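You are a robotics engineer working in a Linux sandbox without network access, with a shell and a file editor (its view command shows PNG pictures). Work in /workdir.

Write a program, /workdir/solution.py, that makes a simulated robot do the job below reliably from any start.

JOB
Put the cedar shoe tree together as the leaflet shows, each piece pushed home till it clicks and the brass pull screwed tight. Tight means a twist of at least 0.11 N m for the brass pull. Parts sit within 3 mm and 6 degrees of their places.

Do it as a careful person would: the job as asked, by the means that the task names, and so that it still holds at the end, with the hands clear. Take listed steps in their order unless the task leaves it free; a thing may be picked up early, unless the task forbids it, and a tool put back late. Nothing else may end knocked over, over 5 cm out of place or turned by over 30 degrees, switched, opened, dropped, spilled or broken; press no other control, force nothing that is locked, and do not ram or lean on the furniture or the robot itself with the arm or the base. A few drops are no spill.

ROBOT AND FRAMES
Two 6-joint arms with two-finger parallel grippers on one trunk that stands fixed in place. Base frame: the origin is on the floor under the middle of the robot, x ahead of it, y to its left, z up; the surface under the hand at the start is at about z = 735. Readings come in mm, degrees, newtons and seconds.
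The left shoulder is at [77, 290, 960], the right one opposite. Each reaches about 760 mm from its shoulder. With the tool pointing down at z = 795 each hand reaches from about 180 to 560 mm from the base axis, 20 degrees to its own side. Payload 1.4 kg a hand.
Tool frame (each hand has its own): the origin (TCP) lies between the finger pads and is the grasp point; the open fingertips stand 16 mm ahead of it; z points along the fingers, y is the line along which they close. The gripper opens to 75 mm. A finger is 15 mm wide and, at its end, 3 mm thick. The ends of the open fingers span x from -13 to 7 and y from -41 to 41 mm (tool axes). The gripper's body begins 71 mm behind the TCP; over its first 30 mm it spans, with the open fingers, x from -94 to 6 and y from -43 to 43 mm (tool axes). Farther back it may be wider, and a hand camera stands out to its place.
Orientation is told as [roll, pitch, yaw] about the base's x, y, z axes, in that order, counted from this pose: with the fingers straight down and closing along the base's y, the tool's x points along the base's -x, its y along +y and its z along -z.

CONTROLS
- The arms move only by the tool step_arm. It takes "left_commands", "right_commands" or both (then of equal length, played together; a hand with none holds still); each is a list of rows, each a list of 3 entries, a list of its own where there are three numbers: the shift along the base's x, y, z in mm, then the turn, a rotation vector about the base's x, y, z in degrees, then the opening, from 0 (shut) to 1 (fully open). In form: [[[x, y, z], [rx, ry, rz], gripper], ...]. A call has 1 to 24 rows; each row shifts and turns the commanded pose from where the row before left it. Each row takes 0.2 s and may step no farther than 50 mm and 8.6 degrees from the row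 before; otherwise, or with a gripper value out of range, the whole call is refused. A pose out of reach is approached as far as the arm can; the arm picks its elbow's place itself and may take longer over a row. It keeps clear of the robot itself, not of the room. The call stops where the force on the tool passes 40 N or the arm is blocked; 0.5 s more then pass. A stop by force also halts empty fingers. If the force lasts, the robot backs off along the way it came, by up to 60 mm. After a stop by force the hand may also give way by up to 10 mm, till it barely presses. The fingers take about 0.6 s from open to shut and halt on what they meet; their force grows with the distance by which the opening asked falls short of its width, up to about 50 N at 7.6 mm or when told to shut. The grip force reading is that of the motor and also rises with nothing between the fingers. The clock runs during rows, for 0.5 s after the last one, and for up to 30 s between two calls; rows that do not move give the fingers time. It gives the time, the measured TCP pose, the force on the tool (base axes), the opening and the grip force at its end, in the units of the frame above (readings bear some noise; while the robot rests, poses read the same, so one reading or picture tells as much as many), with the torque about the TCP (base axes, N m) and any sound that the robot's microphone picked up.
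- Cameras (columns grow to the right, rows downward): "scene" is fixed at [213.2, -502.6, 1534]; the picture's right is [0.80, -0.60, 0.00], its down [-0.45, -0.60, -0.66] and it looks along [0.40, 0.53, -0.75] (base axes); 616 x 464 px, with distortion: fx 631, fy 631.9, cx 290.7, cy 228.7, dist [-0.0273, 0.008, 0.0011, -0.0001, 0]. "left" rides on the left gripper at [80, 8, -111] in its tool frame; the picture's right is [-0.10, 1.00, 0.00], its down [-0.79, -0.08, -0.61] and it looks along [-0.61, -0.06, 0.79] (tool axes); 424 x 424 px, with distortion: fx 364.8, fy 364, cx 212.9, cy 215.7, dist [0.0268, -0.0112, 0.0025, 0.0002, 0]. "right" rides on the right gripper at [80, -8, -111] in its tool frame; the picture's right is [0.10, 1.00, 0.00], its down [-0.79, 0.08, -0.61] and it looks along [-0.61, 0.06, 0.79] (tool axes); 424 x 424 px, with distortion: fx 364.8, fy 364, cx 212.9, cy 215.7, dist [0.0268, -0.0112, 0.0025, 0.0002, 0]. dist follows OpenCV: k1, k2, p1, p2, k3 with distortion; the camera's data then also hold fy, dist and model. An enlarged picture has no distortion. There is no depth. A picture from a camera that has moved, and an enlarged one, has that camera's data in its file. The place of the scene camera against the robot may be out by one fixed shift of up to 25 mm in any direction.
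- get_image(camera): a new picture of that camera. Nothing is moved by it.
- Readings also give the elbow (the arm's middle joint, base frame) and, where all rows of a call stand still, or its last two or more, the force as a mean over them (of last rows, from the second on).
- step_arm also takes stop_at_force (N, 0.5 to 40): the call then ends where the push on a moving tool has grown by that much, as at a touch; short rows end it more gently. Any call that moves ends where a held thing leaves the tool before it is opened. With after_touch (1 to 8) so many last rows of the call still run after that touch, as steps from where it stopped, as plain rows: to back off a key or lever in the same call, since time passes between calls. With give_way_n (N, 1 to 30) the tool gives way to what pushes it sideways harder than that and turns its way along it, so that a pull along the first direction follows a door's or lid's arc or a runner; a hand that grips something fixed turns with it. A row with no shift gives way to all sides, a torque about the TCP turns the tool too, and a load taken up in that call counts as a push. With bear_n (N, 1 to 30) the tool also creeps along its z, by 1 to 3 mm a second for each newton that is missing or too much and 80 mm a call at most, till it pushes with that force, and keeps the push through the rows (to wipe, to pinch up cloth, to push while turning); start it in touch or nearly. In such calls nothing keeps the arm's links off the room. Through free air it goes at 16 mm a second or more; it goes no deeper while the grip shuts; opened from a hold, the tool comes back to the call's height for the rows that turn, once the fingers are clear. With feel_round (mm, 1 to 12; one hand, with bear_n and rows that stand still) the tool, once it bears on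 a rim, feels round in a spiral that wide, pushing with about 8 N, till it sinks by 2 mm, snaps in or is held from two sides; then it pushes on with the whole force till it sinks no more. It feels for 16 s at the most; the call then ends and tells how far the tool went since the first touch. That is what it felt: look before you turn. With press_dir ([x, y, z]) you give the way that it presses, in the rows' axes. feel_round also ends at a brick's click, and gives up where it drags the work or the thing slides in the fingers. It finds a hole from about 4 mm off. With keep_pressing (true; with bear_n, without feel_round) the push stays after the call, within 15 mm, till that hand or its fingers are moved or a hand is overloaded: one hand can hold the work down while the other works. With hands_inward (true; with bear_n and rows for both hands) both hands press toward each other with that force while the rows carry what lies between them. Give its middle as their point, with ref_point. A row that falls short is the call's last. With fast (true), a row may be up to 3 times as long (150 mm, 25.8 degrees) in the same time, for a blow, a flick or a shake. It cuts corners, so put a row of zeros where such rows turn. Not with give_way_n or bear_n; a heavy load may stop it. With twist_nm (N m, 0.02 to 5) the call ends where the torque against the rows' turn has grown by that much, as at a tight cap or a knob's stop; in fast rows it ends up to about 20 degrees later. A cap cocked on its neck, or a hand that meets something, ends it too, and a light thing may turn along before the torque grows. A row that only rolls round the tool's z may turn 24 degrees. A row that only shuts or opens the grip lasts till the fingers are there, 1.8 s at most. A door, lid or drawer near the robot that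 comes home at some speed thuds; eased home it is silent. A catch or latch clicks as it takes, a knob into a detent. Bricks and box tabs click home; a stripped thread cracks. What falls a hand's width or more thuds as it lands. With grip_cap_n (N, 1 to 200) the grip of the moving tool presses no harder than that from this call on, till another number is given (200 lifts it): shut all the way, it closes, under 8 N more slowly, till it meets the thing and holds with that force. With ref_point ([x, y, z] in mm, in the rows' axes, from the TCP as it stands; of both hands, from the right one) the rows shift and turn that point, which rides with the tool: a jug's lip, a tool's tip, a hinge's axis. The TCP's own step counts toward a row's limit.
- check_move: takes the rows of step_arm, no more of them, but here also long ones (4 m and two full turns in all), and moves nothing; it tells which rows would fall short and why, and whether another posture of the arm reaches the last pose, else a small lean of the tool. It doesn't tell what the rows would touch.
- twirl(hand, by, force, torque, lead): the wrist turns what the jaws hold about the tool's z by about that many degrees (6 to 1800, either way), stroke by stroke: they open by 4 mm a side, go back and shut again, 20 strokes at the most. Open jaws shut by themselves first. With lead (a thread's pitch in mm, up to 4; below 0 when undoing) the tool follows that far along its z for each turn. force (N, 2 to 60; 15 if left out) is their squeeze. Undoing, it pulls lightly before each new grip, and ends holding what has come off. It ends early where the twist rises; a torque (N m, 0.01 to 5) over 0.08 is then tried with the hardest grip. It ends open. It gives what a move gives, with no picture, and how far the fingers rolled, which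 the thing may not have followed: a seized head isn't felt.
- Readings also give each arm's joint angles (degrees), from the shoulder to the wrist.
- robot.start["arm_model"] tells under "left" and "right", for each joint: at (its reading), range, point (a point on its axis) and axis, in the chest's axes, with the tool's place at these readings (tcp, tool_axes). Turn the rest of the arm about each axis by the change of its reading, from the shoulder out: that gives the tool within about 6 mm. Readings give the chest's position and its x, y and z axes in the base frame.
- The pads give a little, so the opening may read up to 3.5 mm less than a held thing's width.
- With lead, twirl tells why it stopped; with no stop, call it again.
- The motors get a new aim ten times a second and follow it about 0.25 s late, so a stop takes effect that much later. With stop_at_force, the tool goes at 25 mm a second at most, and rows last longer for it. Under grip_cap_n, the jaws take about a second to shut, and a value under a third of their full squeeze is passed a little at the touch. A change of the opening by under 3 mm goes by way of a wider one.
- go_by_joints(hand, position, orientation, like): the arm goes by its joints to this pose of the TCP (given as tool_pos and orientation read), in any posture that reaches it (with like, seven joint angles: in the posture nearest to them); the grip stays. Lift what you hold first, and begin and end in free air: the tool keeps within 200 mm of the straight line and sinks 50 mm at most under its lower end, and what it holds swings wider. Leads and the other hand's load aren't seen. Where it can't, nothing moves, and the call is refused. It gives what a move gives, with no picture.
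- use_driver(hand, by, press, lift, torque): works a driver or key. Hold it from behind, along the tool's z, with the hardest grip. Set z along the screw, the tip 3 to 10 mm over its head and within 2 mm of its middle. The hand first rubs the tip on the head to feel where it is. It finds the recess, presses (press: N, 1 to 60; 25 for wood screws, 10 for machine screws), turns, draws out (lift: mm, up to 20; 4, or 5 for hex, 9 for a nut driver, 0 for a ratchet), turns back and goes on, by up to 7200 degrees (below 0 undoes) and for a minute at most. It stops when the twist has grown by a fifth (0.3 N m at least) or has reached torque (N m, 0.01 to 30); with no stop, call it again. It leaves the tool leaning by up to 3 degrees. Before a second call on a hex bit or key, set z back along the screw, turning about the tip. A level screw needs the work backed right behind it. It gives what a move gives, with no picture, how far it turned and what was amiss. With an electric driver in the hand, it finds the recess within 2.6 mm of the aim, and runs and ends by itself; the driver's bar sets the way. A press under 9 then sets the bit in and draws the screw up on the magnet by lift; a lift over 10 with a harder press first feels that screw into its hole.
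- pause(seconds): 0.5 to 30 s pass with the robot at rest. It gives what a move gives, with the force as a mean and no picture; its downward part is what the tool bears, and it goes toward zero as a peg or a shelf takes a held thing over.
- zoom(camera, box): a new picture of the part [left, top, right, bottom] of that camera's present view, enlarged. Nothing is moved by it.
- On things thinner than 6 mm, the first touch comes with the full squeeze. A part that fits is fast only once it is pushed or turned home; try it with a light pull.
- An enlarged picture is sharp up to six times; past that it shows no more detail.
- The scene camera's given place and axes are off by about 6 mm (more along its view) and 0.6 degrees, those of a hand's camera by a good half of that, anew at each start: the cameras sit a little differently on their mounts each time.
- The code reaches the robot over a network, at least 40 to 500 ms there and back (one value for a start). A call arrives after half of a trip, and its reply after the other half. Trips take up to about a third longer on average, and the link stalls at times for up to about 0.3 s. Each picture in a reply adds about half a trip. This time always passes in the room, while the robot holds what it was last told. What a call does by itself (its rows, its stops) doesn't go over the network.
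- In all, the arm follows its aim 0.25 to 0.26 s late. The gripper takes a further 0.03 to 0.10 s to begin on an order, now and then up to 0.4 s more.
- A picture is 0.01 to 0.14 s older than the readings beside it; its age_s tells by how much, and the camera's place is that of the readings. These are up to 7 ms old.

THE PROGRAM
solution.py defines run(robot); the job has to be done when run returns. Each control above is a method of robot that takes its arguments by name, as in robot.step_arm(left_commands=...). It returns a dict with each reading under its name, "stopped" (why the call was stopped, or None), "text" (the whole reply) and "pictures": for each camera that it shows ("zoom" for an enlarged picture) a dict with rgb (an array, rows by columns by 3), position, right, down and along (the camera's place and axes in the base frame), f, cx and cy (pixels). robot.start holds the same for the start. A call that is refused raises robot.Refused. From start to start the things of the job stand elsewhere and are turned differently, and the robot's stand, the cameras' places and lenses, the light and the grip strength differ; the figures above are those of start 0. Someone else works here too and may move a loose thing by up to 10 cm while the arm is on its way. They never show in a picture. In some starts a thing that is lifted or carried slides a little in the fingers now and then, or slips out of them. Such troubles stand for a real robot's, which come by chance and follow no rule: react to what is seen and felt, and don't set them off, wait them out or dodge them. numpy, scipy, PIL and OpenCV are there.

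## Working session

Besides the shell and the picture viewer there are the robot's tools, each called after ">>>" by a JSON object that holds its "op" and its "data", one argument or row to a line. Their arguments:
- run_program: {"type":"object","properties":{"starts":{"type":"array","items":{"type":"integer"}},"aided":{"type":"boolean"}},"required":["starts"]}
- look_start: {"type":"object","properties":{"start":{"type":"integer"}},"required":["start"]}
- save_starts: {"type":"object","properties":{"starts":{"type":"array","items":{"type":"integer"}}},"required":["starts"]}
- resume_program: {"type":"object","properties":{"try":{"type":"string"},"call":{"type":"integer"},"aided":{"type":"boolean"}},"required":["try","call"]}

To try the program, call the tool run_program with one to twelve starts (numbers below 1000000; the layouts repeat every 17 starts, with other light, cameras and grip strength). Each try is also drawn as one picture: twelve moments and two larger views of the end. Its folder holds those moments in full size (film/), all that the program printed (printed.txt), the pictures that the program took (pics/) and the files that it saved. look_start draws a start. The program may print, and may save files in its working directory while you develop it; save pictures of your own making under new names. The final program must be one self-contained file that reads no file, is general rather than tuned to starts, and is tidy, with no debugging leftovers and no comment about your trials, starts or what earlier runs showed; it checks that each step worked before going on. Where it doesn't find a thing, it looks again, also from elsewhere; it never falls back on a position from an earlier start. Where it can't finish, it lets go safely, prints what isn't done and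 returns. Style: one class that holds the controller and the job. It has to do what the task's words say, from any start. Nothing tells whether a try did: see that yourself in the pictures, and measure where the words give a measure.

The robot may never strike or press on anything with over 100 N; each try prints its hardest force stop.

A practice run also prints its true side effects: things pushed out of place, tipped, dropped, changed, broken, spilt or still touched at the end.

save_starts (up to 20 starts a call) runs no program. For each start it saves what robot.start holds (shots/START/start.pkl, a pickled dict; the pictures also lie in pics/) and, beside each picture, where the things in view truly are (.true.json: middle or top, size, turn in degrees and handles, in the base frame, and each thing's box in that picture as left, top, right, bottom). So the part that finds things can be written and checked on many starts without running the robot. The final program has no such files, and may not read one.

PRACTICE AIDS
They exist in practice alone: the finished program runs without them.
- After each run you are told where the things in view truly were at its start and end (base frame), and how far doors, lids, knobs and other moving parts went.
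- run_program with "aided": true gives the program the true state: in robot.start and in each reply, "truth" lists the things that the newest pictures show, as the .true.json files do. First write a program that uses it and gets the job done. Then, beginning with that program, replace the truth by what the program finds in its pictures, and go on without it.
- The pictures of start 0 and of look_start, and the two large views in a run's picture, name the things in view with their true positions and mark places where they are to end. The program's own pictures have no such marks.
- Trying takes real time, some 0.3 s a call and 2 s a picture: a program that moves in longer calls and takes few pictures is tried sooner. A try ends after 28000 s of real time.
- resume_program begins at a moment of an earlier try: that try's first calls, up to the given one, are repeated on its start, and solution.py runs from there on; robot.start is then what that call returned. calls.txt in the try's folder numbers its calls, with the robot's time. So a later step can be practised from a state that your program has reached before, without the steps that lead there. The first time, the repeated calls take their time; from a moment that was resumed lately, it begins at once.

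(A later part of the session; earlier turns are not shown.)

```bash
cd /workdir; cat src/04_move.py src/05_job.py
```

```text
    def look(self, arm, *wanted):
        """Takes a picture and follows all parts in it. True if the wanted ones are seen."""
        view = self.picture(arm)
        if not arm.calibrated and arm.gap > FULL_GAP - 2:
            arm.calibrated = bool(self.track(view, None, view.grippers[arm.name][:4]))
        for thing in sorted(self.things, key=lambda thing: thing.holder is not arm):
            needed, known = among(thing, wanted), thing.pose is not None
            seen = known and self.track(view, thing, thing.pieces, needed)
            from_behind = known and inverse(self.seen_from(view, thing))[0, 3] < -60
            if not seen and thing.holes and from_behind:
                seen = self.track(view, thing, thing.holes, needed) or seen
            if not seen and (needed or (seen is False and known and not thing.holder)):
                seen = self.detect(view, thing) or seen
            if seen and among(thing, self.tubes) and thing.pose[2, 3] > TABLE + 10:
                self.beds[thing.name] = apply(thing.pose, BED)
            thing.seen = seen
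        if self.camera(view)[2, 3] > TABLE + 280:
            self.map_table(view)
        return all(thing.seen for thing in wanted)

    def map_table(self, view):
        """Notes which spots of the table this picture shows, and which of them are bare."""
        points = apply(inverse(self.camera(view)), CELLS)
        pixels = project(view, points)
        shown = ((pixels > 2) & (pixels < view.size - 3)).all(1)
        known = [solid(part, pose, 8.0) for part, pose in self.solids(view)]
        shown[shown] = ~covered(points[shown], None, known)
        column, row = pixels[shown].astype(int).T
        self.surveyed |= shown
        self.bare[shown] |= view.bare[row, column]

    def see(self, arm, *wanted, dimly=()):
        """Makes sure, with a second picture if need be, that these things are in sight; of those
        that may show only dimly, that they have not gone."""
        for _ in range(2):
            self.look(arm, *wanted, *dimly)
            missing = [thing for thing in wanted if not thing.seen]
            missing += [thing for thing in dimly if thing.seen is False]
            if not missing:
                return
        raise Trouble(f"the {missing[0].name} is not where it should be")

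    # ---- Moving

    def drive(self, arm, path, **options):
        """Sends an arm through commanded poses. Gives the reason if it was stopped."""
        rows = []
        for pose in path:
            start, step = arm.command, stride(arm.command, pose)
            count = 1 + int(max(np.linalg.norm(step[:3]) / 49, np.linalg.norm(step[3:]) / 8.4))
            for share in np.arange(1, count + 1) / count:
                step = stride(arm.command, between(start, pose, share))
                shift, turn = step[:3].round(1), step[3:].round(2)
                rows.append([shift.tolist(), turn.tolist(), arm.opening])
                spot = arm.command[:3, 3] + shift
                arm.command = frame(turn=turn) @ arm.command
                arm.command[:3, 3] = spot
        for first in range(0, len(rows), 24):
            commands = {arm.name + "_commands": rows[first:first + 24]}
            try:
                reply = self.sense(self.robot.step_arm(**commands, **options))
            except self.robot.Refused as refusal:
                arm.command, arm.astray = arm.read, True
                raise Trouble(f"a move was refused ({refusal})") from refusal
            for hand in self.arms if reply["stopped"] else []:
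                hand.command, hand.astray = hand.read, True
            for thing in self.things:
                if thing.holder and thing.holder.gap < 0.4 * thing.grip.width:
                    self.forget(thing)
                    raise Trouble(f"the {thing.name} has slipped out of the fingers")
            if "out of reach" in reply["text"]:
                arm.command, arm.astray = arm.read, True
            if reply["stopped"] or "out of reach" in reply["text"]:
                return reply["stopped"]
        return None

    def settle(self, arm):
        """Waits till an arm has stopped swinging."""
        for _ in range(5):
            before = arm.read
            self.drive(arm, [arm.command])
            if np.linalg.norm(stride(before, arm.read)) < 1.0:
                break

    def commands(self, arm, poses, loads=None):
        """Commands that take the tool through true poses, allowing for friction and for loads."""
        q, path = arm.q + arm.offsets, []
        for index, pose in enumerate(poses):
            before, q = q, joints_for(arm, pose, q)[0]
            arm.way = np.clip((q - before) / 0.04, -1, 1)
            arm.aim = q - arm.offsets + arm.sag + FRICTION * arm.way
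            if loads is not None:
                force, point = loads[index]
                wrench = np.r_[np.degrees(force), np.cross(point - pose[:3, 3], force)] / 1000
                arm.aim = arm.aim + np.degrees(forward(arm, q)[1].T @ wrench / STIFFNESS)
            count = 1 + int(np.abs(q - before)[:3].max() / 9)
            path += [forward(arm, arm.aim - (q - before) * left / count)[0]
                     for left in reversed(range(count))]
        return path

    def glide(self, arm, *goals, speed):
        """Moves through true poses, wherever that ends; speed is in mm a row."""
        stretched = joints_for(arm, goals[-1], arm.q)[0][2] < STRETCHED
        path = self.commands(arm, paced(self.tool(arm), goals, speed / (1 + stretched)))
        if stretched:
            # Spread over the time of one swing, the last step does not set the arm swinging.
            before = ([arm.command] + path)[-2]
            path[-1:] = [between(before, path[-1], share) for share in np.linspace(0.2, 1, 5)]
        stopped = self.drive(arm, path + path[-1:] * 2)
        if stopped and "left the tool" not in stopped:
            raise Trouble(f"the {arm.name} arm was stopped ({stopped})")

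    def move(self, arm, *goals, speed=40.0, corrections=0, may_touch=False):
        """Moves through free air, learning by how much the arm sags. After a stop or a wide miss
        (astray), the pose that the robot aims at is taken anew from where the arm has ended up."""
        for count in range(corrections + 3):
            self.glide(arm, *goals, speed=speed)
            if apart(self.tool(arm), goals[-1]) > 5:
                self.settle(arm)
            misses = [apart(self.tool(arm), goal) for goal in goals]
            wide, lag = misses[-1] > 6, arm.aim - arm.q - FRICTION * arm.way
            if wide and may_touch and not arm.astray:
                break
            if arm.astray or wide or np.abs(lag).max() > 3:
                arm.sag, arm.astray = arm.sag / 2, False
                arm.command = forward(arm, arm.q + arm.sag + FRICTION * arm.way)[0]
            else:
                arm.sag = arm.sag + 0.5 * np.abs(arm.way) * (lag - arm.sag)
            there = misses[-1] < 1 and np.linalg.norm(stride(self.tool(arm), goals[-1])[3:]) < 0.5
            if there or (count >= corrections and not wide) or (goals[1:] and min(misses) > 30):
                break
            goals = goals[1 + np.argmin(misses):] or goals[-1:]
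        if misses[-1] > (10 if may_touch else 16):
            raise Trouble(f"the {arm.name} hand fell {misses[-1]:.0f} mm short of its goal")

    def travel(self, arm, goal, height=100.0):
        """Moves to a pose with the tool this high over the table, turning as the wrist allows."""
        start, level = self.tool(arm), TABLE + height
        step = stride(start, goal)
        if np.linalg.norm(step[:2]) < 25 and np.abs(step[3:]).max() < 30:
            return self.move(arm, goal)
        first, last = [shifted(end, (0, 0, max(0.0, level - end[2, 3]))) for end in (start, goal)]
        return self.move(arm, first, *self.arc(arm, first, last), goal)

    def arc(self, arm, first, last):
        """Poses on the straight line from one to another, turned as the joints would turn them."""
        q_first, q_last = joints_for(arm, first, arm.q)[0], self.posture(arm, last)[0]
        route = []
        for share in np.linspace(0, 1, 2 + int(np.abs(q_last - q_first).max() / 30))[1:-1]:
            pose = forward(arm, q_first + share * (q_last - q_first))[0]
            pose[:3, 3] = between(first, last, share)[:3, 3]
            route.append(pose)
        return route + [last]

    def set_gap(self, arm, gap, rows=1, **options):
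        arm.opening = float(np.clip(gap / FULL_GAP, 0, 1))
        self.drive(arm, [arm.command] * rows, **options)

    def posture(self, arm, pose, margin=0.0):
        """The joint angles for a pose, with the elbow up, and by how much they miss it."""
        toward = pose[:2, 3] - arm.points[0, :2]
        bearing = np.degrees(np.arctan2(toward[1], toward[0]))
        roll = (heading(pose @ DOWN) - bearing + 180) % 360 - 180
        signs = np.sign([arm.axes[0, 2], -arm.axes[5] @ arm.zero_pose[:3, 2]])
        seed = np.array([signs[0] * bearing, 40, 110, 30, 90, signs[1] * np.clip(roll, -100, 100)])
        return joints_for(arm, pose, seed, margin)

    def reachable(self, arm, pose, points=(), spare=0.0):
        """Whether the arm reaches a pose with the hand clear of shelf, table and these points."""
        for part in self.hand:
            x, _, z = apply(pose, part.points).T
            planes = solid(part, pose, 3.0)[1]
            if (z < np.where(x < SHELF[0], SHELF[1], TABLE + 3)).any():
                return False
            if len(points) and (points @ planes[:, :3].T + planes[:, 3]).max(1).min() < 0:
                return False
        return self.posture(arm, pose, LEEWAY + spare + np.outer(arm.offsets, (1, -1)))[1] < 0.5

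    # ---- Finding and handling parts

    def lookout(self, arm, spot, height=340.0):
        """A pose from which the arm's camera sees a spot on the table above the fingertips."""
        toward = np.subtract(spot, arm.points[0, :2])
        bearing = np.degrees(np.arctan2(toward[1], toward[0]))
        back = max(np.linalg.norm(toward) - 190, 60)
        lean = np.degrees(np.arctan2(back, height)) - 24
        over = frame((*spot, TABLE + height), (0, 0, bearing))
        return over @ frame((-back, 0, 0), (0, -lean, 0)) @ DOWN @ frame((-80, 0, 111))

    def park(self, arm):
        goal = hand_pose((285, np.sign(arm.points[0, 1]) * 390, TABLE + 190), 0, 5)
        if np.linalg.norm(stride(self.tool(arm), goal)) > 30:
            self.travel(arm, goal, height=170)

    def survey(self, wanted, strict=True):
        """Looks over the table, from one place after another, till these things are found."""
        lost = [thing.last for thing in wanted if thing.pose is None and thing.last is not None]
        for name, spot in [("left" if y > 0 else "right", (x, y)) for x, y in lost] + LOOKOUTS:
            arm, other = self.arms if name == "left" else self.arms[::-1]
            found = all(thing.pose is not None for thing in wanted)
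            if (found and arm.calibrated) or any(thing.holder is arm for thing in self.things):
                continue
            if abs(other.read[1, 3]) < 200:
                self.park(other)
            arm.opening = 1.0
            if self.reachable(arm, self.lookout(arm, spot), spare=-5.0):
                self.travel(arm, self.lookout(arm, spot), height=170)
                self.look(arm, *wanted)
        for thing in wanted:
            if strict and thing.pose is None:
                raise Trouble(f"the {thing.name} is not to be found")

    def plan_grasp(self, arm, thing, grip, lying=None):
        """The reachable grasp nearest to the wanted one, or None: a turn of the thing's frame,
        the tool's pose in the thing's frame, and that pose squared up in the turned frame."""
        lying, points = self.where(thing) if lying is None else lying, self.obstacles(thing)
        options = [(abs(lean - grip.leans[0]) + 1.5 * abs(roll) + abs(yaw - grip.yaws[0])
                    + abs(turn - grip.turns[0]) / 12, lean, roll, yaw, turn)
                   for lean, yaw, turn in product(grip.leans, grip.yaws, grip.turns)
                   for roll in range(-grip.roll, grip.roll + 1, 4)]
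        tip, best = (*grip.tip[:2], max(grip.tip[2], TABLE + 1 - lying[2, 3])), None
        for cost, lean, roll, yaw, turn in sorted(options):
            if best and cost >= best.cost:
                break
            turn, grasp = frame(turn=(0, 0, turn)), hand_pose(tip, yaw, lean, roll)
            if self.approachable(arm, lying @ turn @ grasp, points):
                cost += 0.7 * max(0.0, STRETCHED - self.posture(arm, lying @ turn @ grasp)[0][2])
                if not best or cost < best.cost:
                    best = Record(cost=cost, turn=turn, pose=turn @ grasp,
                                  square=hand_pose(tip, grip.yaws[0], lean))
        return best

    def approachable(self, arm, pose, points, spare=0.0):
        return all(self.reachable(arm, end, points, spare) for end in (pose, pose @ frame(HOVER)))

    def close_in(self, arm, thing, grip):
        """Finds a thing and brings the open fingers round it, following it if it is moved."""
        upright = self.where(thing)[2, 2]
        for _ in range(5):
            if thing.pose is None:
                self.survey([thing])
            if abs(self.where(thing)[2, 2] - upright) > 0.3:
                raise Trouble(f"the {thing.name} does not lie as it did")
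            other = self.left if arm is self.right else self.right
            if not any(part.holder is other for part in self.things):
                self.park(other)
            grasp, planned = self.plan_grasp(arm, thing, grip), self.where(thing)
            if grasp is None:
                self.forget(thing)
                raise Trouble(f"the {thing.name} is out of reach")
            arm.opening = 1.0
            for back in HOVER, (0, 0, -grip.clearance):
                self.travel(arm, self.where(thing) @ grasp.pose @ frame(back))
                if not self.look(arm, thing):
                    self.forget(thing)
                    break
                moved = twist(planned, self.where(thing))
                if (np.linalg.norm(moved[:3]) > 30 or np.linalg.norm(moved[3:]) > 10
                        or not self.reachable(arm, self.where(thing) @ grasp.pose, spare=-3.0)):
                    break
            else:
                arm.opening = grip.gap / FULL_GAP
                goal = self.where(thing) @ grasp.pose
                self.move(arm, goal @ frame((0, 0, 5 - grip.clearance)))
                self.move(arm, goal, speed=15, corrections=2, may_touch=True)
                return grasp
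        raise Trouble(f"the {thing.name} could not be kept in sight")

    def pick(self, arm, thing, grip=None):
        """Grips a thing and sees how it sits in the fingers."""
        grip = grip or thing.grip
        grasp = self.close_in(arm, thing, grip)
        lying = self.where(thing)
        thing.origin = lying @ grasp.turn
        self.set_gap(arm, 0, grip_cap_n=grip.force)
        miss = twist(thing.origin @ grasp.square, self.tool(arm))
        # The fingers square up a round thing; a block may stay as askew as it lay.
        for skew in ([0, 0] if thing.spin else [0, 0.5, 1]) * (abs(arm.gap - grip.width) < 5):
            thing.holder = arm
            thing.pose = inverse(nudged(grasp.square, miss * [1, 0, 1, skew, 1, skew]))
            self.doubt(thing, 1.0, 1.5, afresh=True)
            if self.look(arm, thing):
                return
        self.lay(thing, lying, 10.0, 10.0)
        self.withdraw(arm, grip.gap)
        raise Trouble(f"the {thing.name} could not be gripped")

    def bring(self, thing, pose, **options):
        """Moves a held thing through free air, straight to a pose."""
        self.move(thing.holder, pose @ inverse(thing.pose), **options)

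    def ease(self, thing, pose, speed):
        """Moves a held thing toward a pose, where it may touch something."""
        self.glide(thing.holder, pose @ inverse(thing.pose), speed=speed)

    def safe_level(self, thing, route):
        """The height at which a held thing and the hand pass over all along these poses."""
        bodies = [np.vstack([part.points for part in thing.pieces])]
        bodies += [apply(inverse(thing.pose), part.points) for part in self.hand]
        points, level = self.obstacles(thing), TABLE
        for pose in paced(route[0], route[1:], 15):
            flat = inverse(frame(pose[:3, 3], (0, 0, heading(pose))))
            spots = apply(flat, points)[:, :2]
            for body in bodies:
                corners = apply(flat @ pose, body)
                low, high = corners.min(0), corners.max(0)
                under = ((spots > low[:2] - (10, 20)) & (spots < high[:2] + (10, 20))).all(1)
                level = max(level, points[under, 2].max(initial=TABLE - 13) + 25 - low[2])
        return level

    def carry(self, thing, pose):
        """Carries a held thing to above a pose, as low as the way allows and keeping to the
        robot's side of the table; then sees whether it has slid in the fingers."""
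        start = self.where(thing)
        corner = between(start, pose, 0.5)
        if pose[0, 3] < start[0, 3]:
            corner[:2, 3] = pose[0, 3], start[1, 3]
        route = start, corner, pose
        level = max(self.safe_level(thing, route), start[2, 3], pose[2, 3] + 10)
        route = [shifted(stop, (0, 0, level - stop[2, 3])) @ inverse(thing.pose) for stop in route]
        self.move(thing.holder, *route, speed=30)
        self.see(thing.holder, thing)

    def put_down(self, thing, pose):
        arm = thing.holder
        self.carry(thing, pose)
        self.bring(thing, shifted(pose, (0, 0, 10)), speed=20)
        self.see(arm, thing)
        self.ease(thing, shifted(pose, (0, 0, -2)), speed=5)
        self.lay(thing, self.where(thing))
        self.withdraw(arm, arm.gap + 16)
        self.see(arm, thing)

    def withdraw(self, arm, gap):
        """Opens the fingers, draws them back along their length and opens them wide."""
        self.set_gap(arm, gap, rows=2)
        self.move(arm, self.tool(arm) @ frame((0, 0, -60)), speed=15)
        arm.opening = 1.0
        self.move(arm, self.tool(arm) @ frame((25, 0, -35)))

    # ---- Room to work

    def obstacles(self, *apart_from):
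        """Points on all that is known to stand on the table."""
        points = list(self.beds.values()) + [np.full((1, 3), 1e4)]
        for thing in self.things:
            if thing.pose is not None and not thing.holder and not among(thing, apart_from):
                for part in thing.pieces:
                    middle = part.points.mean(0)
                    points += [apply(thing.pose, middle + (part.points[::2] - middle) * share)
                               for share in (1.0, 0.6, 0.2)]
        return np.vstack(points)

    def clutter(self):
        """Spots of the table that have never been seen bare, though nothing known is there."""
        spots = CELLS[self.surveyed & ~self.bare]
        return spots[KDTree(self.obstacles()[:, :2]).query(spots[:, :2])[0] > 16]

    def find_site(self, thing, areas, best, swings, suits):
        """The place nearest to the best x, y and heading that has these areas free and suits."""
        points, clutter, sites = self.obstacles(thing), self.clutter(), []
        for x, y, swing in product(range(256, NEAR, 8), range(-280, 181, 20), swings):
            site = on_table(x, y, best[2] + swing)
            free = room(site, areas, points).min()
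            cost = 0.2 * abs(x - best[0]) + 0.06 * abs(y - best[1]) + 12 * abs(swing) / max(swings)
            if free > 10:
                cost += np.clip(40 - room(site, areas, clutter), 0, 40).sum() / 4
                sites.append((cost - min(free, 25), site))
        sites.sort(key=lambda entry: entry[0])
        return next((site for _, site in sites[:600] if suits(site)), None)

    def within_reach(self, works, points, spare, site):
        return all(self.reachable(getattr(self, name), site @ hand_pose(*pose), points, spare)
                   for work in works for name, *pose in work.poses)

    def stage(self, part, work):
        """Moves the toe, if need be, to a place for this work; best to one for all that follows."""
        toe, points = self.where(self.toe), self.obstacles(self.toe, part)
        if (toe[0, 3] < NEAR and room(toe, work.areas, points).min() > 0
                and (room(toe, work.areas, self.clutter()) < 10).sum() < 6
                and self.within_reach([work], points, 0.0, toe)):
            return
        self.pick(self.right, self.toe)
        for works in [work, REAR_WORK], [work]:
            site = self.find_site(self.toe, [area for each in works for area in each.areas],
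                                  (325, -80, -90), (0, -8, 8, -16, 16),
                                  partial(self.within_reach, works, points, 3.0))
            if site is not None:
                return self.put_down(self.toe, site)
        raise Trouble("there is no room to work")

    def relay_pull(self, arm, grip, rest):
        """Lays the pull down in this way where it can be taken further; False if out of reach."""
        pull, points = self.pull, self.obstacles(self.pull)
        grasp = self.plan_grasp(arm, pull, grip)

        def suits(site):
            if not self.approachable(arm, site @ rest.pose @ grasp.square, points, 2.0):
                return False
            if rest is pull.rests[0]:
                return self.plan_grasp(self.left, pull, SCREW_GRIP, on_table(*site[:2, 3], 0))
            return any(self.approachable(arm, site @ pose, points, 5.0) for pose in righting)

        righting = [rest.pose @ hand_pose(way.tip, way.yaws[0], way.leans[0])
                    for way in RIGHTING_GRIPS]
        if not grasp:
            return False
        best = 400, 20, heading(self.where(pull) @ grasp.turn)
        site = self.find_site(pull, [(-40, 40, -40, 40)], best, range(-90, 91, 30), suits)
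        if site is None:
            return False
        self.pick(arm, pull, grip)
        self.put_down(pull, site @ rest.pose)
        return True

    def ready_pull(self):
        """Sees to it that the pull stands where the left hand can take it from above."""
        upright, fallen = self.pull.rests
        for _ in range(4):
            if self.pull.pose[2, 2] < 0.9:
                ways = [(grip, upright) for grip in RIGHTING_GRIPS]
                ways += [(grip, fallen) for grip in SHIFTING_GRIPS]
            elif self.plan_grasp(self.left, self.pull, SCREW_GRIP):
                return
            else:
                ways = [(FETCH_GRIP, upright)]
            if not any(self.relay_pull(arm, *way) for way in ways for arm in self.arms[::-1]):
                break
        self.forget(self.pull)
        raise Trouble("the brass pull cannot be stood up within reach")
```

```bash
cd /workdir; cat src/06_steps.py; cat src/dev.py src/xf.py src/xr.py
```

```text
    # ---- The job

    def misfit(self, thing, seat):
        """How far a thing is from its seat in the toe's frame."""
        return twist(self.where(self.toe) @ frame(seat), self.where(thing))

    def seat_pose(self, seat, offset=(0, 0, 0)):
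        return self.where(self.toe) @ frame(np.add(seat, offset))

    def attach(self, thing, seat):
        """Notes that a thing has become part of the toe."""
        self.toe.pieces = self.toe.pieces + [placed(part, frame(seat)) for part in thing.pieces]
        self.things = [other for other in self.things if other is not thing]

    def wing_on_pins(self, out):
        miss = self.misfit(self.wing, WING_SEAT)
        return abs(miss[0]) < 3 and -out < miss[1] < 3 and abs(miss[5]) < 5

    def offer_wing(self):
        """Stands the wing just before the tips of its pins."""
        arm, toe, wing = self.right, self.toe, self.wing
        self.pick(arm, wing)
        self.carry(wing, self.seat_pose(WING_SEAT, (0, -28, 0)))
        for offset in (0, -25, 12), (0, -16.5, 2.5):
            before = self.where(toe)
            self.bring(wing, self.seat_pose(WING_SEAT, offset), speed=12, corrections=2)
            self.see(arm, wing, dimly=[toe])
            if np.linalg.norm(twist(before, self.where(toe))) > 15:
                raise Trouble("the toe block has been moved")
        self.bring(wing, self.seat_pose(WING_SEAT, (0, -16.5, 1.5)), speed=8, corrections=3)
        self.ease(wing, self.seat_pose(WING_SEAT, (0, -16.5, -1)), speed=8)
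        self.lay(wing, self.where(wing))
        self.set_gap(arm, arm.gap + 6, rows=3)
        self.move(arm, shifted(self.tool(arm), (0, 0, 55)), speed=12)
        self.inspect_wing()

    def inspect_wing(self):
        """Looks at toe and wing from above, where both show in full."""
        self.doubt(self.toe, 2.0, 2.0)
        self.doubt(self.wing, 2.0, 2.0)
        self.right.opening = 1.0
        self.move(self.right, self.where(self.toe) @ hand_pose((55, -15, 87), 180, 20))
        self.see(self.right, self.toe, self.wing)

    def slide_wing(self):
        """Slides the wing onto its pins with the side of the shut fingers."""
        arm = self.right
        arm.opening = 0.0

        def beside(y, z):
            return self.where(self.toe) @ hand_pose((42, y, z), 180, 20)

        self.move(arm, beside(-66, 55), beside(-66, 5), speed=12, corrections=1)
        for y in -51, -45, -42:
            self.glide(arm, beside(y, 5), speed=2)
            finger = apply(inverse(self.where(self.wing)) @ self.tool(arm), (0, 0, 16))[1]
            self.wing.pose = self.wing.pose @ frame((0, max(0.0, finger + 45), 0))
            self.doubt(self.wing, 3.0, 2.0)
            self.doubt(self.toe, 2.0, 2.0)
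            self.look(arm, self.wing, self.toe)
            if self.wing_on_pins(3):
                break
        self.move(arm, beside(-54, 5), beside(-54, 60), speed=15)
        self.inspect_wing()

    def squeeze_wing(self):
        """Squeezes toe and wing together, as far forward as the fingers go round them."""
        arm = self.right
        self.close_in(arm, self.toe, PAIR_GRIP)
        start, forward_axis = self.tool(arm), self.where(self.toe)[:3, 0]
        for ahead, force in (4, 15), (4, 40), (7, 40), (9, 60):
            if self.clicks == self.fitted:
                self.set_gap(arm, FULL_GAP)
                self.glide(arm, shifted(start, forward_axis * ahead), speed=3)
                self.set_gap(arm, 0, rows=3, grip_cap_n=force)
        self.withdraw(arm, FULL_GAP)
        self.inspect_wing()

    def fit_wing(self):
        if not self.wing_on_pins(7):
            self.stage(self.wing, WING_WORK)
            self.offer_wing()
            if not self.wing_on_pins(24):
                raise Trouble("the side wing does not face its pins")
            self.slide_wing()
            if not self.wing_on_pins(7):
                raise Trouble("the side wing does not go onto its pins")
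        self.squeeze_wing()
        if not (self.clicks > self.fitted and self.wing_on_pins(3)):
            raise Trouble("the side wing does not click")
        self.attach(self.wing, WING_SEAT)
        self.toe.grip = PAIR_GRIP

    def steady(self):
        """Sets the right hand's fingertips on the toe and holds it down on the table."""
        before = self.where(self.toe)
        self.close_in(self.right, self.toe, STEADY_GRIP)
        if np.linalg.norm(twist(before, self.where(self.toe))) > 30:
            raise Trouble("the toe block has been moved")
        self.bear_down(8.0)

    def bear_down(self, drop=0.0):
        """Presses on the toe with the right hand; any stop of either arm ends this."""
        arm, goal = self.right, shifted(self.tool(self.right), (0, 0, -drop))
        loads = [(self.where(self.toe)[:3, :3] @ [-0.12, 0, -1] * force, apply(goal, (0, 0, 12)))
                 for force in (0, 1, 4, 8, 13, 13, 13)]
        self.drive(arm, self.commands(arm, [goal] * len(loads), loads))
        self.doubt(self.toe, 1.5, 1.0)

    def let_toe_go(self):
        self.move(self.right, shifted(self.tool(self.right), (0, 0, 45)), speed=15)
        self.doubt(self.toe, 1.5, 1.0)
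        self.park(self.right)

    def thrust(self, thing, seat, ahead, force):
        """Moves a held thing on along its line and pushes. Gives how far it has yet to go."""
        arm = thing.holder
        goal = self.seat_pose(seat, (self.misfit(thing, seat)[0] + ahead, 0, 0.3))
        load = goal[:3, 0] * force, apply(goal, thing.middle * [0, 1, 1])
        aim = self.commands(arm, [goal @ inverse(thing.pose)], [load])[-1]
        if self.drive(arm, [between(arm.command, aim, 0.5)] + [aim] * 3):
            self.bear_down()
        return -self.misfit(thing, seat)[0]

    def push_home(self, thing, seat):
        """Pushes harder wherever the thing sticks. True once it has clicked in its seat."""
        force, clicks, short = 0.0, self.clicks, -self.misfit(thing, seat)[0]
        while self.clicks == clicks and short > -8 and force < (5 if short > 12 else 9.5):
            before, short = short, self.thrust(thing, seat, 4.0, force)
            if self.clicks == clicks and before - short < 1.5:
                force += 1.5
        if self.clicks > clicks:
            short = self.thrust(thing, seat, 0.0, min(force + 3, 8))
        self.thrust(thing, seat, 0.0, 0.0)
        return self.clicks > clicks and short < 8

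    def fit_from_behind(self, thing, seat):
        """Pushes a tube or the heel home while the other hand holds the toe."""
        arm, toe, ready = self.left, self.toe, (-SOCKET - 45, 0, 0)
        self.stage(thing, REAR_WORK)
        self.pick(arm, thing)
        if thing is not self.heel:
            # A tube hides the toe from behind, so the toe is first seen from above.
            self.carry(thing, self.seat_pose(seat, (20, 0, 70 - seat[2])))
            self.see(arm, toe)
        self.carry(thing, self.seat_pose(seat, ready))
        self.steady()
        for across, up in SEARCH[:1] + SEARCH[:7]:
            aim = np.add(seat, (0, across, up))
            self.bring(thing, self.seat_pose(aim, (-SOCKET - 28, 0, 1)), speed=15, corrections=1)
            self.see(arm, thing, dimly=[toe])
            self.bring(thing, self.seat_pose(aim, (-SOCKET - 6, 0, 0.5)), speed=12, corrections=2)
            self.see(arm, thing)
            if self.push_home(thing, aim):
                self.attach(thing, seat)
                toe.holes = toe.holes[1:]
                self.withdraw(arm, arm.gap + 16)
                self.let_toe_go()
                return
            self.ease(thing, self.seat_pose(aim, (-SOCKET - 10, 0, 0.5)), speed=4)
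            self.doubt(toe, 3.0, 2.0)
        raise Trouble(f"the {thing.name} does not go home")

    def over_stud(self, height, yaw):
        """A pose on the stud's axis, this high above the heel."""
        return frame(self.seat_pose(PULL_SEAT, (0, 0, height))[:3, 3], (0, 0, yaw))

    def pull_height(self):
        """Sees how high the pull, standing free on the stud, is above the heel."""
        arm, pull = self.left, self.pull
        pull.holder, pull.pose = None, self.over_stud(3, 0)
        self.doubt(pull, 3.0, 0.0, afresh=True)
        self.doubt(self.toe, 1.0, 1.0)
        self.see(arm, self.toe, pull)
        middle = apply(pull.pose, pull.middle)
        ray = middle - self.camera(Record(arm=arm))[:3, 3]
        off_axis = middle[:2] - self.over_stud(0, 0)[:2, 3]
        if np.linalg.norm(off_axis) > 10 or pull.pose[2, 3] < TABLE + 40:
            raise Trouble("the brass pull is not on its stud")
        height = pull.pose[2, 3] - self.over_stud(0, 0)[2, 3]
        return height - ray[2] * (off_axis @ ray[:2]) / (ray[:2] @ ray[:2])

    def swing(self, first, last, height, press=0.0, **options):
        """Turns the left hand about the stud, its fingertips this high above the heel."""
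        arm = self.left
        yaws = np.linspace(first, last, 2 + int(abs(last - first) / 8))[1:]
        poses = [self.over_stud(height, yaw) @ hand_pose((0, 0, 0), 0) for yaw in yaws]
        loads = [(np.array([0, 0, -press * (2 < count < len(poses))]), pose[:3, 3])
                 for count, pose in enumerate(poses, 1)]
        path = self.commands(arm, poses, loads)
        stopped = self.drive(arm, path + path[-1:] * 2, **options)
        if stopped:
            self.bear_down()
        return stopped

    def start_pull(self, first, last):
        """Sets the pull on the stud and gives it its first turn."""
        arm, pull = self.left, self.pull
        self.pick(arm, pull)
        self.carry(pull, self.over_stud(12, first))
        self.steady()
        self.bring(pull, self.over_stud(26, first), speed=10, corrections=1)
        self.see(arm, pull, self.toe)
        for across, along in SEARCH:
            aim = frame((along, across, 0))
            self.bring(pull, self.over_stud(17, first) @ aim, speed=10, corrections=1)
            self.see(arm, pull, self.toe)
            self.bring(pull, self.over_stud(14.5, first) @ aim, speed=5, corrections=3)
            self.ease(pull, self.over_stud(3, first) @ aim, speed=2)
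            self.see(arm, pull, self.toe)
            miss = self.misfit(pull, PULL_SEAT)
            if miss[2] < 9 and np.hypot(*miss[:2]) < 6:
                tips = apply(self.tool(arm), (0, 0, 16))[2] - self.over_stud(0, 0)[2, 3]
                self.swing(first, last, tips, press=2.0)
                return
            self.ease(pull, shifted(self.where(pull), (0, 0, 17 - miss[2])), speed=5)
        raise Trouble("the brass pull does not go onto its stud")

    def tighten(self, first):
        """Turns the pull on in small steps. True once the twist shows that it is tight."""
        arm, twists = self.left, [0.0]
        for yaw in np.arange(first, first - 45, -3.0):
            self.swing(yaw, yaw - 3, 9)
            twists.append(arm.twist)
            if min(twists[-2:]) > TIGHT:
                return True
        return np.mean(twists[-4:]) > 0.8 * TIGHT

    def screw_pull(self, first, last):
        """Turns the pull down, stroke by stroke, till it is tight."""
        arm, seated = self.left, False
        for _ in range(45):
            self.set_gap(arm, 35)
            self.swing(heading(self.tool(arm) @ DOWN), first, 9)
            height = self.pull_height()
            self.move(arm, self.over_stud(9, first) @ hand_pose((0, 0, 0), 0), may_touch=True)
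            self.set_gap(arm, 0, grip_cap_n=45 if seated else 20)
            if seated and self.tighten(first):
                return
            seated = self.swing(first, last, 9, press=1.5 * (height > 4), twist_nm=0.1)
        raise Trouble("the brass pull does not come tight")

    def fit_pull(self):
        arm, pull = self.left, self.pull
        started = pull.pose[2, 3] > TABLE + 40
        if not started:
            self.stage(pull, REAR_WORK)
            self.ready_pull()
        upright = hand_pose((0, 0, 0), 0)
        yaws = [yaw for yaw in range(-120, 51, 10)
                if self.reachable(arm, self.over_stud(9, yaw) @ upright, spare=-3.0)]
        if len(yaws) < 5:
            raise Trouble("the stud is out of reach")
        if started:
            self.steady()
            self.set_gap(arm, 46)
            self.travel(arm, self.over_stud(45, max(yaws)) @ upright)
            self.pull_height()
            self.move(arm, self.over_stud(9, max(yaws)) @ upright, speed=15, may_touch=True)
        else:
            self.start_pull(max(yaws), min(yaws))
        self.screw_pull(max(yaws), min(yaws))
        self.withdraw(arm, 40)
        if self.pull_height() > 3:
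            raise Trouble("the brass pull is tight but not down")
        self.attach(pull, PULL_SEAT)
        self.let_toe_go()

    # ---- Mishaps, and the job as a whole

    def free_hand(self, arm):
        """Puts what a hand holds back where it was, and takes the hand out of the way."""
        for thing in self.things:
            if thing.holder is arm:
                try:
                    self.see(arm, thing)
                    self.put_down(thing, thing.origin)
                except Trouble:
                    self.lower_blindly(thing)
        if self.tool(arm)[2, 3] < TABLE + 85:
            self.withdraw(arm, arm.gap + 10)
        self.park(arm)

    def lower_blindly(self, thing):
        """Brings whatever may still be in the fingers down to the table, and forgets the thing."""
        arm = thing.holder
        if arm and arm.gap > thing.grip.width - 6:
            depth = max(self.where(thing)[2, 3] - TABLE, 0.0)
            self.drive(arm, [shifted(arm.command, (0, 0, -depth))], stop_at_force=12)
        self.forget(thing)

    def recover(self):
        """Frees both hands after a mishap; what was not seen has to be found anew."""
        for arm in self.arms[::-1]:
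            for _ in range(2):
                try:
                    self.free_hand(arm)
                    break
                except Trouble as trouble:
                    print(f"Trouble with the {arm.name} hand: {trouble}.")
            joints = arm.slot + np.arange(6)
            self.cov[joints, joints] += 0.25
        for thing in self.things:
            if thing.seen is False:
                self.forget(thing)

    def attempt(self, part, step):
        """Tries a step till its part is fitted."""
        self.fitted = self.clicks
        for _ in range(8):
            try:
                self.survey([self.toe, part])
                step()
            except Trouble as trouble:
                print(f"Trouble with the {part.name}: {trouble}.")
                self.recover()
            if not among(part, self.things):
                return True
        return False

    def run(self):
        steps = [(self.wing, self.fit_wing)]
        steps += [(tube, partial(self.fit_from_behind, tube, seat))
                  for tube, seat in zip(self.tubes, TUBE_SEATS)]
        steps += [(self.heel, partial(self.fit_from_behind, self.heel, HEEL_SEAT)),
                  (self.pull, self.fit_pull)]
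        self.survey(self.things, strict=False)
        while steps and self.attempt(*steps[0]):
            steps.pop(0)
        self.recover()
        if steps:
            print("Not fitted:", ", ".join(part.name for part, _ in steps) + ".")
        else:
            print("The shoe tree is put together.")


def run(robot):
    ShoeTreeJob(robot).run()


# ======== development harness (not part of the final program)
import pickle, os, sys, time, traceback, copy
np.set_printoptions(suppress=True, linewidth=200, precision=1)
TRUE = {'cedar toe block': ('toe', 78.3, (58, 13, 26)), 'cedar side wing': ('wing', -40.7, (51, -27.4, 24)),
        'cedar heel block': ('heel', -113.5, (-31.4, 1.4, 25))}
class Proxy:
    Refused = None
    def __init__(s, robot, n=0):
        s.r = robot; s.start = robot.start; s.n = n; s.Refused = robot.Refused; s.truth = {}; s.log = []; s.last = robot.start
    def __getattr__(s, name):
        f = getattr(s.r, name)
        def call(**kw):
            out = f(**kw); s.n += 1
            if 't' in out: s.last = out
            s.any = out
            for t in out.get('truth') or []: s.truth[t['name']] = t
            lines = [l for l in out.get('text', '').split('\n') if not l.startswith(('t:', 'left_', 'right_', 'chest', 'left joints', 'right joints', 'Picture', 'picture'))]
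            if name not in ('get_image', 'zoom') and (lines or out['stopped']): print(f'  [{s.n}] {name}:', ' | '.join(lines)[:400], out['stopped'] or '')
            s.log.append((name, kw, {k: v for k, v in out.items() if k != 'pictures'}))
            return out
        return call
class Dev(ShoeTreeJob):
    def say(s, *a): print(f'[{s.robot.n}]', *a)
    def point(s, name):
        d = {k: v for k, v in s.__dict__.items() if k not in ('robot', 'shots', 'view')}
        pickle.dump((s.robot.n, d), open(f'cp_{name}.pkl', 'wb')); s.say('CHECKPOINT', name, 't', s.robot.last['t'])
    def picture(s, arm, *a, **k):
        s.flush(); before = pickle.dumps({k: v for k, v in s.__dict__.items() if k not in ('robot', 'shots', 'view')})
        v = super().picture(arm, *a, **k); r = s.robot.any
        pic = list(r['pictures'].values())[0]
        s.view = (v, pic['rgb'], s.robot.n); v.notes = []
        pickle.dump((before, r), open(f'v{s.robot.n:03d}.pkl', 'wb'))
        return v
    def sense(s, reply):
        s.flush(); return super().sense(reply)
    def flush(s):
        if getattr(s, 'view', None) is None: return
        v, rgb, n = s.view; s.view = None
        im = np.ascontiguousarray(rgb[..., ::-1])
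        for t in s.things + [None]:
            if t is not None and t.pose is None: continue
            for part in (t.pieces if t else v.grippers[v.arm.name][:2]):
                P, _ = outline(v, part, s.seen_from(v, t), 7)
                for p in project(v, P):
                    if abs(p).max() < 2000: cv2.circle(im, tuple(np.round(p * 4).astype(int).tolist()), 2, (0, 255, 0) if t else (255, 255, 0), -1, cv2.LINE_AA, 2)
        cv2.putText(im, f'{n} {v.arm.name}', (4, 14), 0, 0.5, (255, 0, 0), 1, cv2.LINE_AA)
        cv2.imwrite(f'o{n:03d}.jpg', im)
    def fit(s, view, thing, *a, **k):
        f = super().fit(view, thing, *a, **k); view.lastfit = f; view.notes.append(round(float(f.quality),2)); return f
    def track(s, view, thing, *a, **k):
        view.notes=[]; old = s.seen_from(view, thing); r = super().track(view, thing, *a, **k); f = view.lastfit
        if r is not None or getattr(thing,'holder',None) or (a[1:] and a[1]): s.say(f'track {view.arm.name} {thing.name if thing else "fingers"}{" held" if thing and thing.holder else ""}: {r} q={view.notes} shown={f.shown:.2f} n={f.count}', twist(old, s.seen_from(view, thing)) if r else '', s.versus(thing) if r else '')
        return r
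    def detect(s, view, thing, *a, **k):
        r = super().detect(view, thing, *a, **k)
        if r or thing.pose is not None: s.say(f'detect {view.arm.name} {thing.name}: {r}', (s.where(thing)[:3, 3], round(heading(s.where(thing)))) if r else '', s.versus(thing) if r else '')
        return r
    def versus(s, thing):
        if thing is None: return ''
        for k, (n, dy, c) in TRUE.items():
            if getattr(s, n) is thing and k in s.robot.truth:
                t = s.robot.truth[k]; W = s.where(thing)
                return f"vs truth {apply(W, c) - t['centre']} "
        return ''
    def glide(s, arm, *goals, **k):
        super().glide(arm, *goals, **k)
        s.say(f'move {arm.name} to {goals[-1][:3, 3]} miss {stride(goals[-1], s.tool(arm))}')
    def set_gap(s, arm, gap, **k):
        super().set_gap(arm, gap, **k); s.say(f'gap {arm.name} {gap} -> {arm.gap} force {s.robot.last[arm.name + "_grip_force"]}')
    def scene(s, spot=None, half=70):
        p = s.robot.get_image(camera='scene')['pictures']['scene'] if not hasattr(s, 'scenecam') else s.scenecam
        s.scenecam = {k: v for k, v in p.items() if k != 'rgb'}
        if spot is not None:
            d = np.subtract(spot, p['position']); z = d @ p['along']; u = p['cx'] + p['f'] * (d @ p['right']) / z; v = p['cy'] + p['f'] * (d @ p['down']) / z
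            u = int(np.clip(u, half, 616 - half)); v = int(np.clip(v, half * .75 + 1, 463 - half * .75))
            im = s.robot.zoom(camera='scene', box=[u - half, int(v - half * .75), u + half, int(v + half * .75)])['pictures']['zoom']['rgb']
            cv2.imwrite(f'o{s.robot.n:03d}.jpg', im[..., ::-1])
def boot(robot, path=None):
    if path is None: return Dev(Proxy(robot))
    n, d = pickle.load(open(path, 'rb')); job = Dev.__new__(Dev); job.__dict__.update(d); job.robot = Proxy(robot, n)
    return job
def run(robot):
    job = boot(robot, globals().get('RESUME'))
    real = sys.stdout; sys.stdout = open('log.txt', 'w')
    try: experiment(job)
    except Exception: traceback.print_exc(file=sys.stdout)
    job.flush(); pickle.dump(job.robot.log, open('log.pkl', 'wb')); job.point('end')
    sys.stdout.close(); sys.stdout = real; lines = open('log.txt').read().split('\n')
    print('\n'.join(l[:110] for l in lines if l.startswith(('Trouble', 'Not fitted', 'The shoe')) or 'Error' in l or 'CHECKPOINT end' in l)[-700:])
def refresh(job):
    new = ShoeTreeJob(Proxy(type('R', (), dict(start=pickle.load(open('/workdir/shots/2/start.pkl', 'rb')), Refused=None))))
    for t in job.things:
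        n = [o for o in new.things if o.name == t.name][0]
        for k, v in n.__dict__.items():
            if k not in ('pose', 'holder'): setattr(t, k, v)
class Dev2(Dev):
    def attempt(s, part, step):
        s.flush(); s.point(part.name.replace(' ', '_')); return super().attempt(part, step)
    def recover(s):
        s.say('RECOVER'); s.mishaps = getattr(s, 'mishaps', 0) + 1
        if (s.robot.last['t'] > globals().get('LIMIT', 900) or s.mishaps > 6) and among(s.pull, s.things): raise ValueError('dev limit')
        return super().recover()
    def pick(s, arm, thing, grip=None):
        s.say('PICK', arm.name, thing.name); return super().pick(arm, thing, grip)
    def put_down(s, thing, pose):
        s.say('PUT', thing.name, pose[:3, 3], round(heading(pose))); return super().put_down(thing, pose)
    def thrust(s, thing, seat, ahead, force):
        r = super().thrust(thing, seat, ahead, force); s.say(f'thrust {ahead} {force} -> {s.misfit(thing, seat)} F {s.robot.last["left_force"]}'); return r
    def swing(s, first, last, height, press=0.0, **o):
        r = super().swing(first, last, height, press, **o); s.say(f'swing {first:.0f} {last:.0f} h {height:.1f} -> {heading(s.tool(s.left) @ DOWN):.0f} twist {s.left.twist} {r or ""}'); return r
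    def pull_height(s):
        r = super().pull_height(); s.say(f'pull height {r:.1f}'); return r
    def wing_on_pins(s, out):
        s.say('wing misfit', s.misfit(s.wing, WING_SEAT)); return super().wing_on_pins(out)
def experiment(j):
    j.__class__ = Dev2
    j.run()
RESUME='/workdir/runs/027_start25/cp_end.pkl'; LIMIT=1200
def experiment(j):
    j.__class__ = Dev2; j.mishaps = 0
    j.recover(); print(j.attempt(j.pull, j.fit_pull)); j.recover()
```

```bash
cd /workdir; cat tools/ed.py tools/lg.sh tools/show.sh tools/offline.py; cat scratch/t17.py scratch/t41.py; ls runs | tail -30
```

```text
def sub(path, old, new, count=1):
    s=open(path).read(); assert s.count(old)==count, (path, old, s.count(old)); open(path,'w').write(s.replace(old,new))
def span(path, first, last, new):
    s=open(path).read(); a=s.index(first); b=s.index(last,a) if last else len(s); open(path,'w').write(s[:a]+new+s[b:])
H,P,C,M,J,S=['/workdir/src/'+n for n in ('00_head.py','02_helpers.py','03_core.py','04_move.py','05_job.py','06_steps.py')]
#!/bin/sh
# lg.sh run first last [pattern to drop]
f=/workdir/runs/$1/log.txt; [ -f $f ] || f=/workdir/runs/$1/printed.txt
awk -v a=$2 -v b=$3 '{ if (match($0,/^ *\[[0-9]+\]/)) { s=substr($0,RSTART,RLENGTH); gsub(/[^0-9]/,"",s); n=s+0 } if (n>=a && n<=b) print }' $f | grep -v "step_arm: stops so far: [0-9]* *$" | grep -Ev "${4:-^$}" | sed -E 's/ +/ /g; s/\[ /[/g; s/ \]/]/g; s/; the commanded pose.*//' | cut -c1-${W:-150}
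#!/bin/sh
# show.sh rundir first last cols width
cd /workdir; f=""; for i in $1/o*.jpg; do n=$(basename $i .jpg | tr -d o); if [ $(expr $n + 0) -ge ${2:-0} ] && [ $(expr $n + 0) -le ${3:-9999} ]; then f="$f $i"; fi; done
python3 tools/mont.py scratch/a.png ${4:-4} ${5:-424} $f
import sys,pickle,json,time,importlib.util,subprocess,os
import numpy as np,cv2
sys.path.insert(0,'tools'); from mont import montage
np.set_printoptions(suppress=True,linewidth=200,precision=1)
subprocess.run('tools/build.sh',env=dict(os.environ,OUT='scratch/sol.py'),check=True)
sys.path.insert(0,'scratch'); import sol; from sol import *
class Fake:
    def __init__(s,st): s.start=st; s.reply=st
    def get_image(s,camera): return s.reply
def draw(job,view,rgb,things,k=1):
    im=cv2.resize(np.ascontiguousarray(rgb[...,::-1]),None,fx=k,fy=k)
    for t in things:
        if t is not None and t.pose is None: continue
        pieces=t.pieces if t else view.grippers[view.arm.name][:2]
        for part in pieces:
            P,n=outline(view,part,job.seen_from(view,t),4)
            for p in project(view,P):
                if abs(p).max()<2000: cv2.circle(im,tuple(np.round(((p+.5)*k-.5)*4).astype(int)),3,(0,255,0) if t else (255,255,0),-1,cv2.LINE_AA,2)
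    return im
def replay(path):
    before,r=pickle.load(open(path,'rb')); job=ShoeTreeJob.__new__(ShoeTreeJob); job.__dict__.update(pickle.loads(before))
    refresh(job); job.robot=Fake(r); name=list(r['pictures'])[0]; arm=getattr(job,name); view=job.picture(arm)
    return job,view,r['pictures'][name]['rgb']

def refresh(job):
    new=ShoeTreeJob(Fake(pickle.load(open('shots/2/start.pkl','rb'))))
    for t in job.things:
        n=[o for o in new.things if o.name==t.name][0]
        merged=len(t.pieces)>1 and t.name=='toe block'
        for k,v in n.__dict__.items():
            if k not in('pose','holder') : setattr(t,k,v)
        if merged: t.pieces=t.pieces+new.wing.pieces

def load(path):
    before,r=pickle.load(open(path,'rb')); job=ShoeTreeJob.__new__(ShoeTreeJob); job.__dict__.update(pickle.loads(before))
    new=ShoeTreeJob(Fake(pickle.load(open('shots/2/start.pkl','rb'))))
    for k,v in new.__dict__.items(): job.__dict__.setdefault(k,v)
    for a,b in list(zip(job.arms,new.arms))+[(t,[o for o in new.things if o.name==t.name][0]) for t in job.things]:
        for k,v in b.__dict__.items(): a.__dict__.setdefault(k,v)
    job.robot=Fake(r); name=list(r['pictures'])[0]; arm=getattr(job,name)
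    return job,arm,r['pictures'][name]['rgb']
def edges(job,view,rgb,thing,pieces,pose,k=3,crop=True):
    """green: close edge, yellow: edge but far, red: none"""
    im=cv2.resize(np.ascontiguousarray(rgb[...,::-1]),None,fx=k,fy=k,interpolation=cv2.INTER_CUBIC); allp=[]
    others=[solid(p,q,MARGINS[p.material]) for p,q in job.solids(view,thing)]
    for part in pieces:
        scale=max(apply(pose,part.points)[:,2].mean(),60)/view.focal[0]
        P,N=outline(view,part,pose,max(2,1.2/scale)); px=project(view,P)
        keep=((px>5)&(px<view.size-6)).all(1)
        keep[keep]=~covered(P[keep],part.material,others+[solid(o,pose,.3) for o in pieces if o is not part])
        if not keep.any(): continue
        P,N,px=P[keep],N[keep],px[keep]; off,found=find_edges(view,px,N,part.material,np.ceil(max(1.5,.8/scale))); allp.append(px)
        for p,o,f in zip(px,off,found):
            cv2.circle(im,tuple(np.round(((p+.5)*k-.5)*4).astype(int)),6,(0,0,255) if not f else (0,255,0) if abs(o*scale)<max(.45,.8*scale) else (0,255,255),-1,cv2.LINE_AA,2)
    if crop and allp:
        px=np.vstack(allp); c=(px.min(0)+px.max(0))/2; h=max((px.max(0)-px.min(0)).max()/2+15,40)
        M=np.float32([[1,0,-(c[0]-h)*k],[0,1,-(c[1]-h)*k]]); im=cv2.warpAffine(im,M,(int(2*h*k),)*2); im=cv2.resize(im,(600,600))
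    return im
__import__('sys').path.insert(0,'tools')
from offline import *
ims=[]
for f in sys.argv[2:]:
    job,arm,rgb=load(f); view=job.picture(arm); thing=[t for t in job.things if sys.argv[1] in t.name][0]
    fits=[]; orig=job.fit
    def fit(*a,**k):
        r=orig(*a,**k); fits.append(r); return r
    job.fit=fit
    if thing.pose is not None: print('track',job.track(view,thing,thing.pieces))
    n=len(fits); print('detect',job.detect(view,thing))
    print(f,[(round(r.quality,2),round(r.shown,2)) for r in fits],n)
    good=[r for r in fits if hasattr(r,'pose')]
    if good: ims.append(edges(job,view,rgb,thing,thing.pieces,max(good,key=lambda r:r.quality).pose))
cv2.imwrite('scratch/a.png',np.hstack(ims))
import sys; sys.path.insert(0,'tools')
from offline import *
job,arm,rgb=load('runs/029_start45/v175.pkl'); view=job.picture(arm)
r,g,b=((cv2.GaussianBlur(rgb.astype(np.float32),(0,0),1.5)+6)/arm.table_colour).transpose(2,0,1)
for name,(x,y) in dict(pinblock=(250,60),pin2=(130,70),rest=(200,300),rest2=(190,312),heel=(230,150),heeltop=(215,105),heeldark=(180,280),heellit=(230,230),table=(330,120),shadow=(130,170)).items():
    print(name,np.round([r[y,x],g[y,x],b[y,x],np.log(r/g)[y,x],np.log(g/b)[y,x]],2).tolist())
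pose,spread=job.expect(view,job.heel); fit=job.fit(view,job.heel,job.heel.pieces,pose,spread+np.eye(6),4)
print(fit.quality); cv2.imwrite('scratch/a.png',edges(job,view,rgb,job.heel,job.heel.pieces,fit.pose))
026_start3
026_start30
026_start32
026_start33
026_start5
027_start17
027_start18
027_start21
027_start25
027_start26
027_start29
027_start30
027_start31
027_start44
027_start49
027_start5
027_start50
028_start25
029_start34
029_start35
029_start36
029_start37
029_start38
029_start39
029_start40
029_start41
029_start42
029_start45
029_start47
029_start66
```

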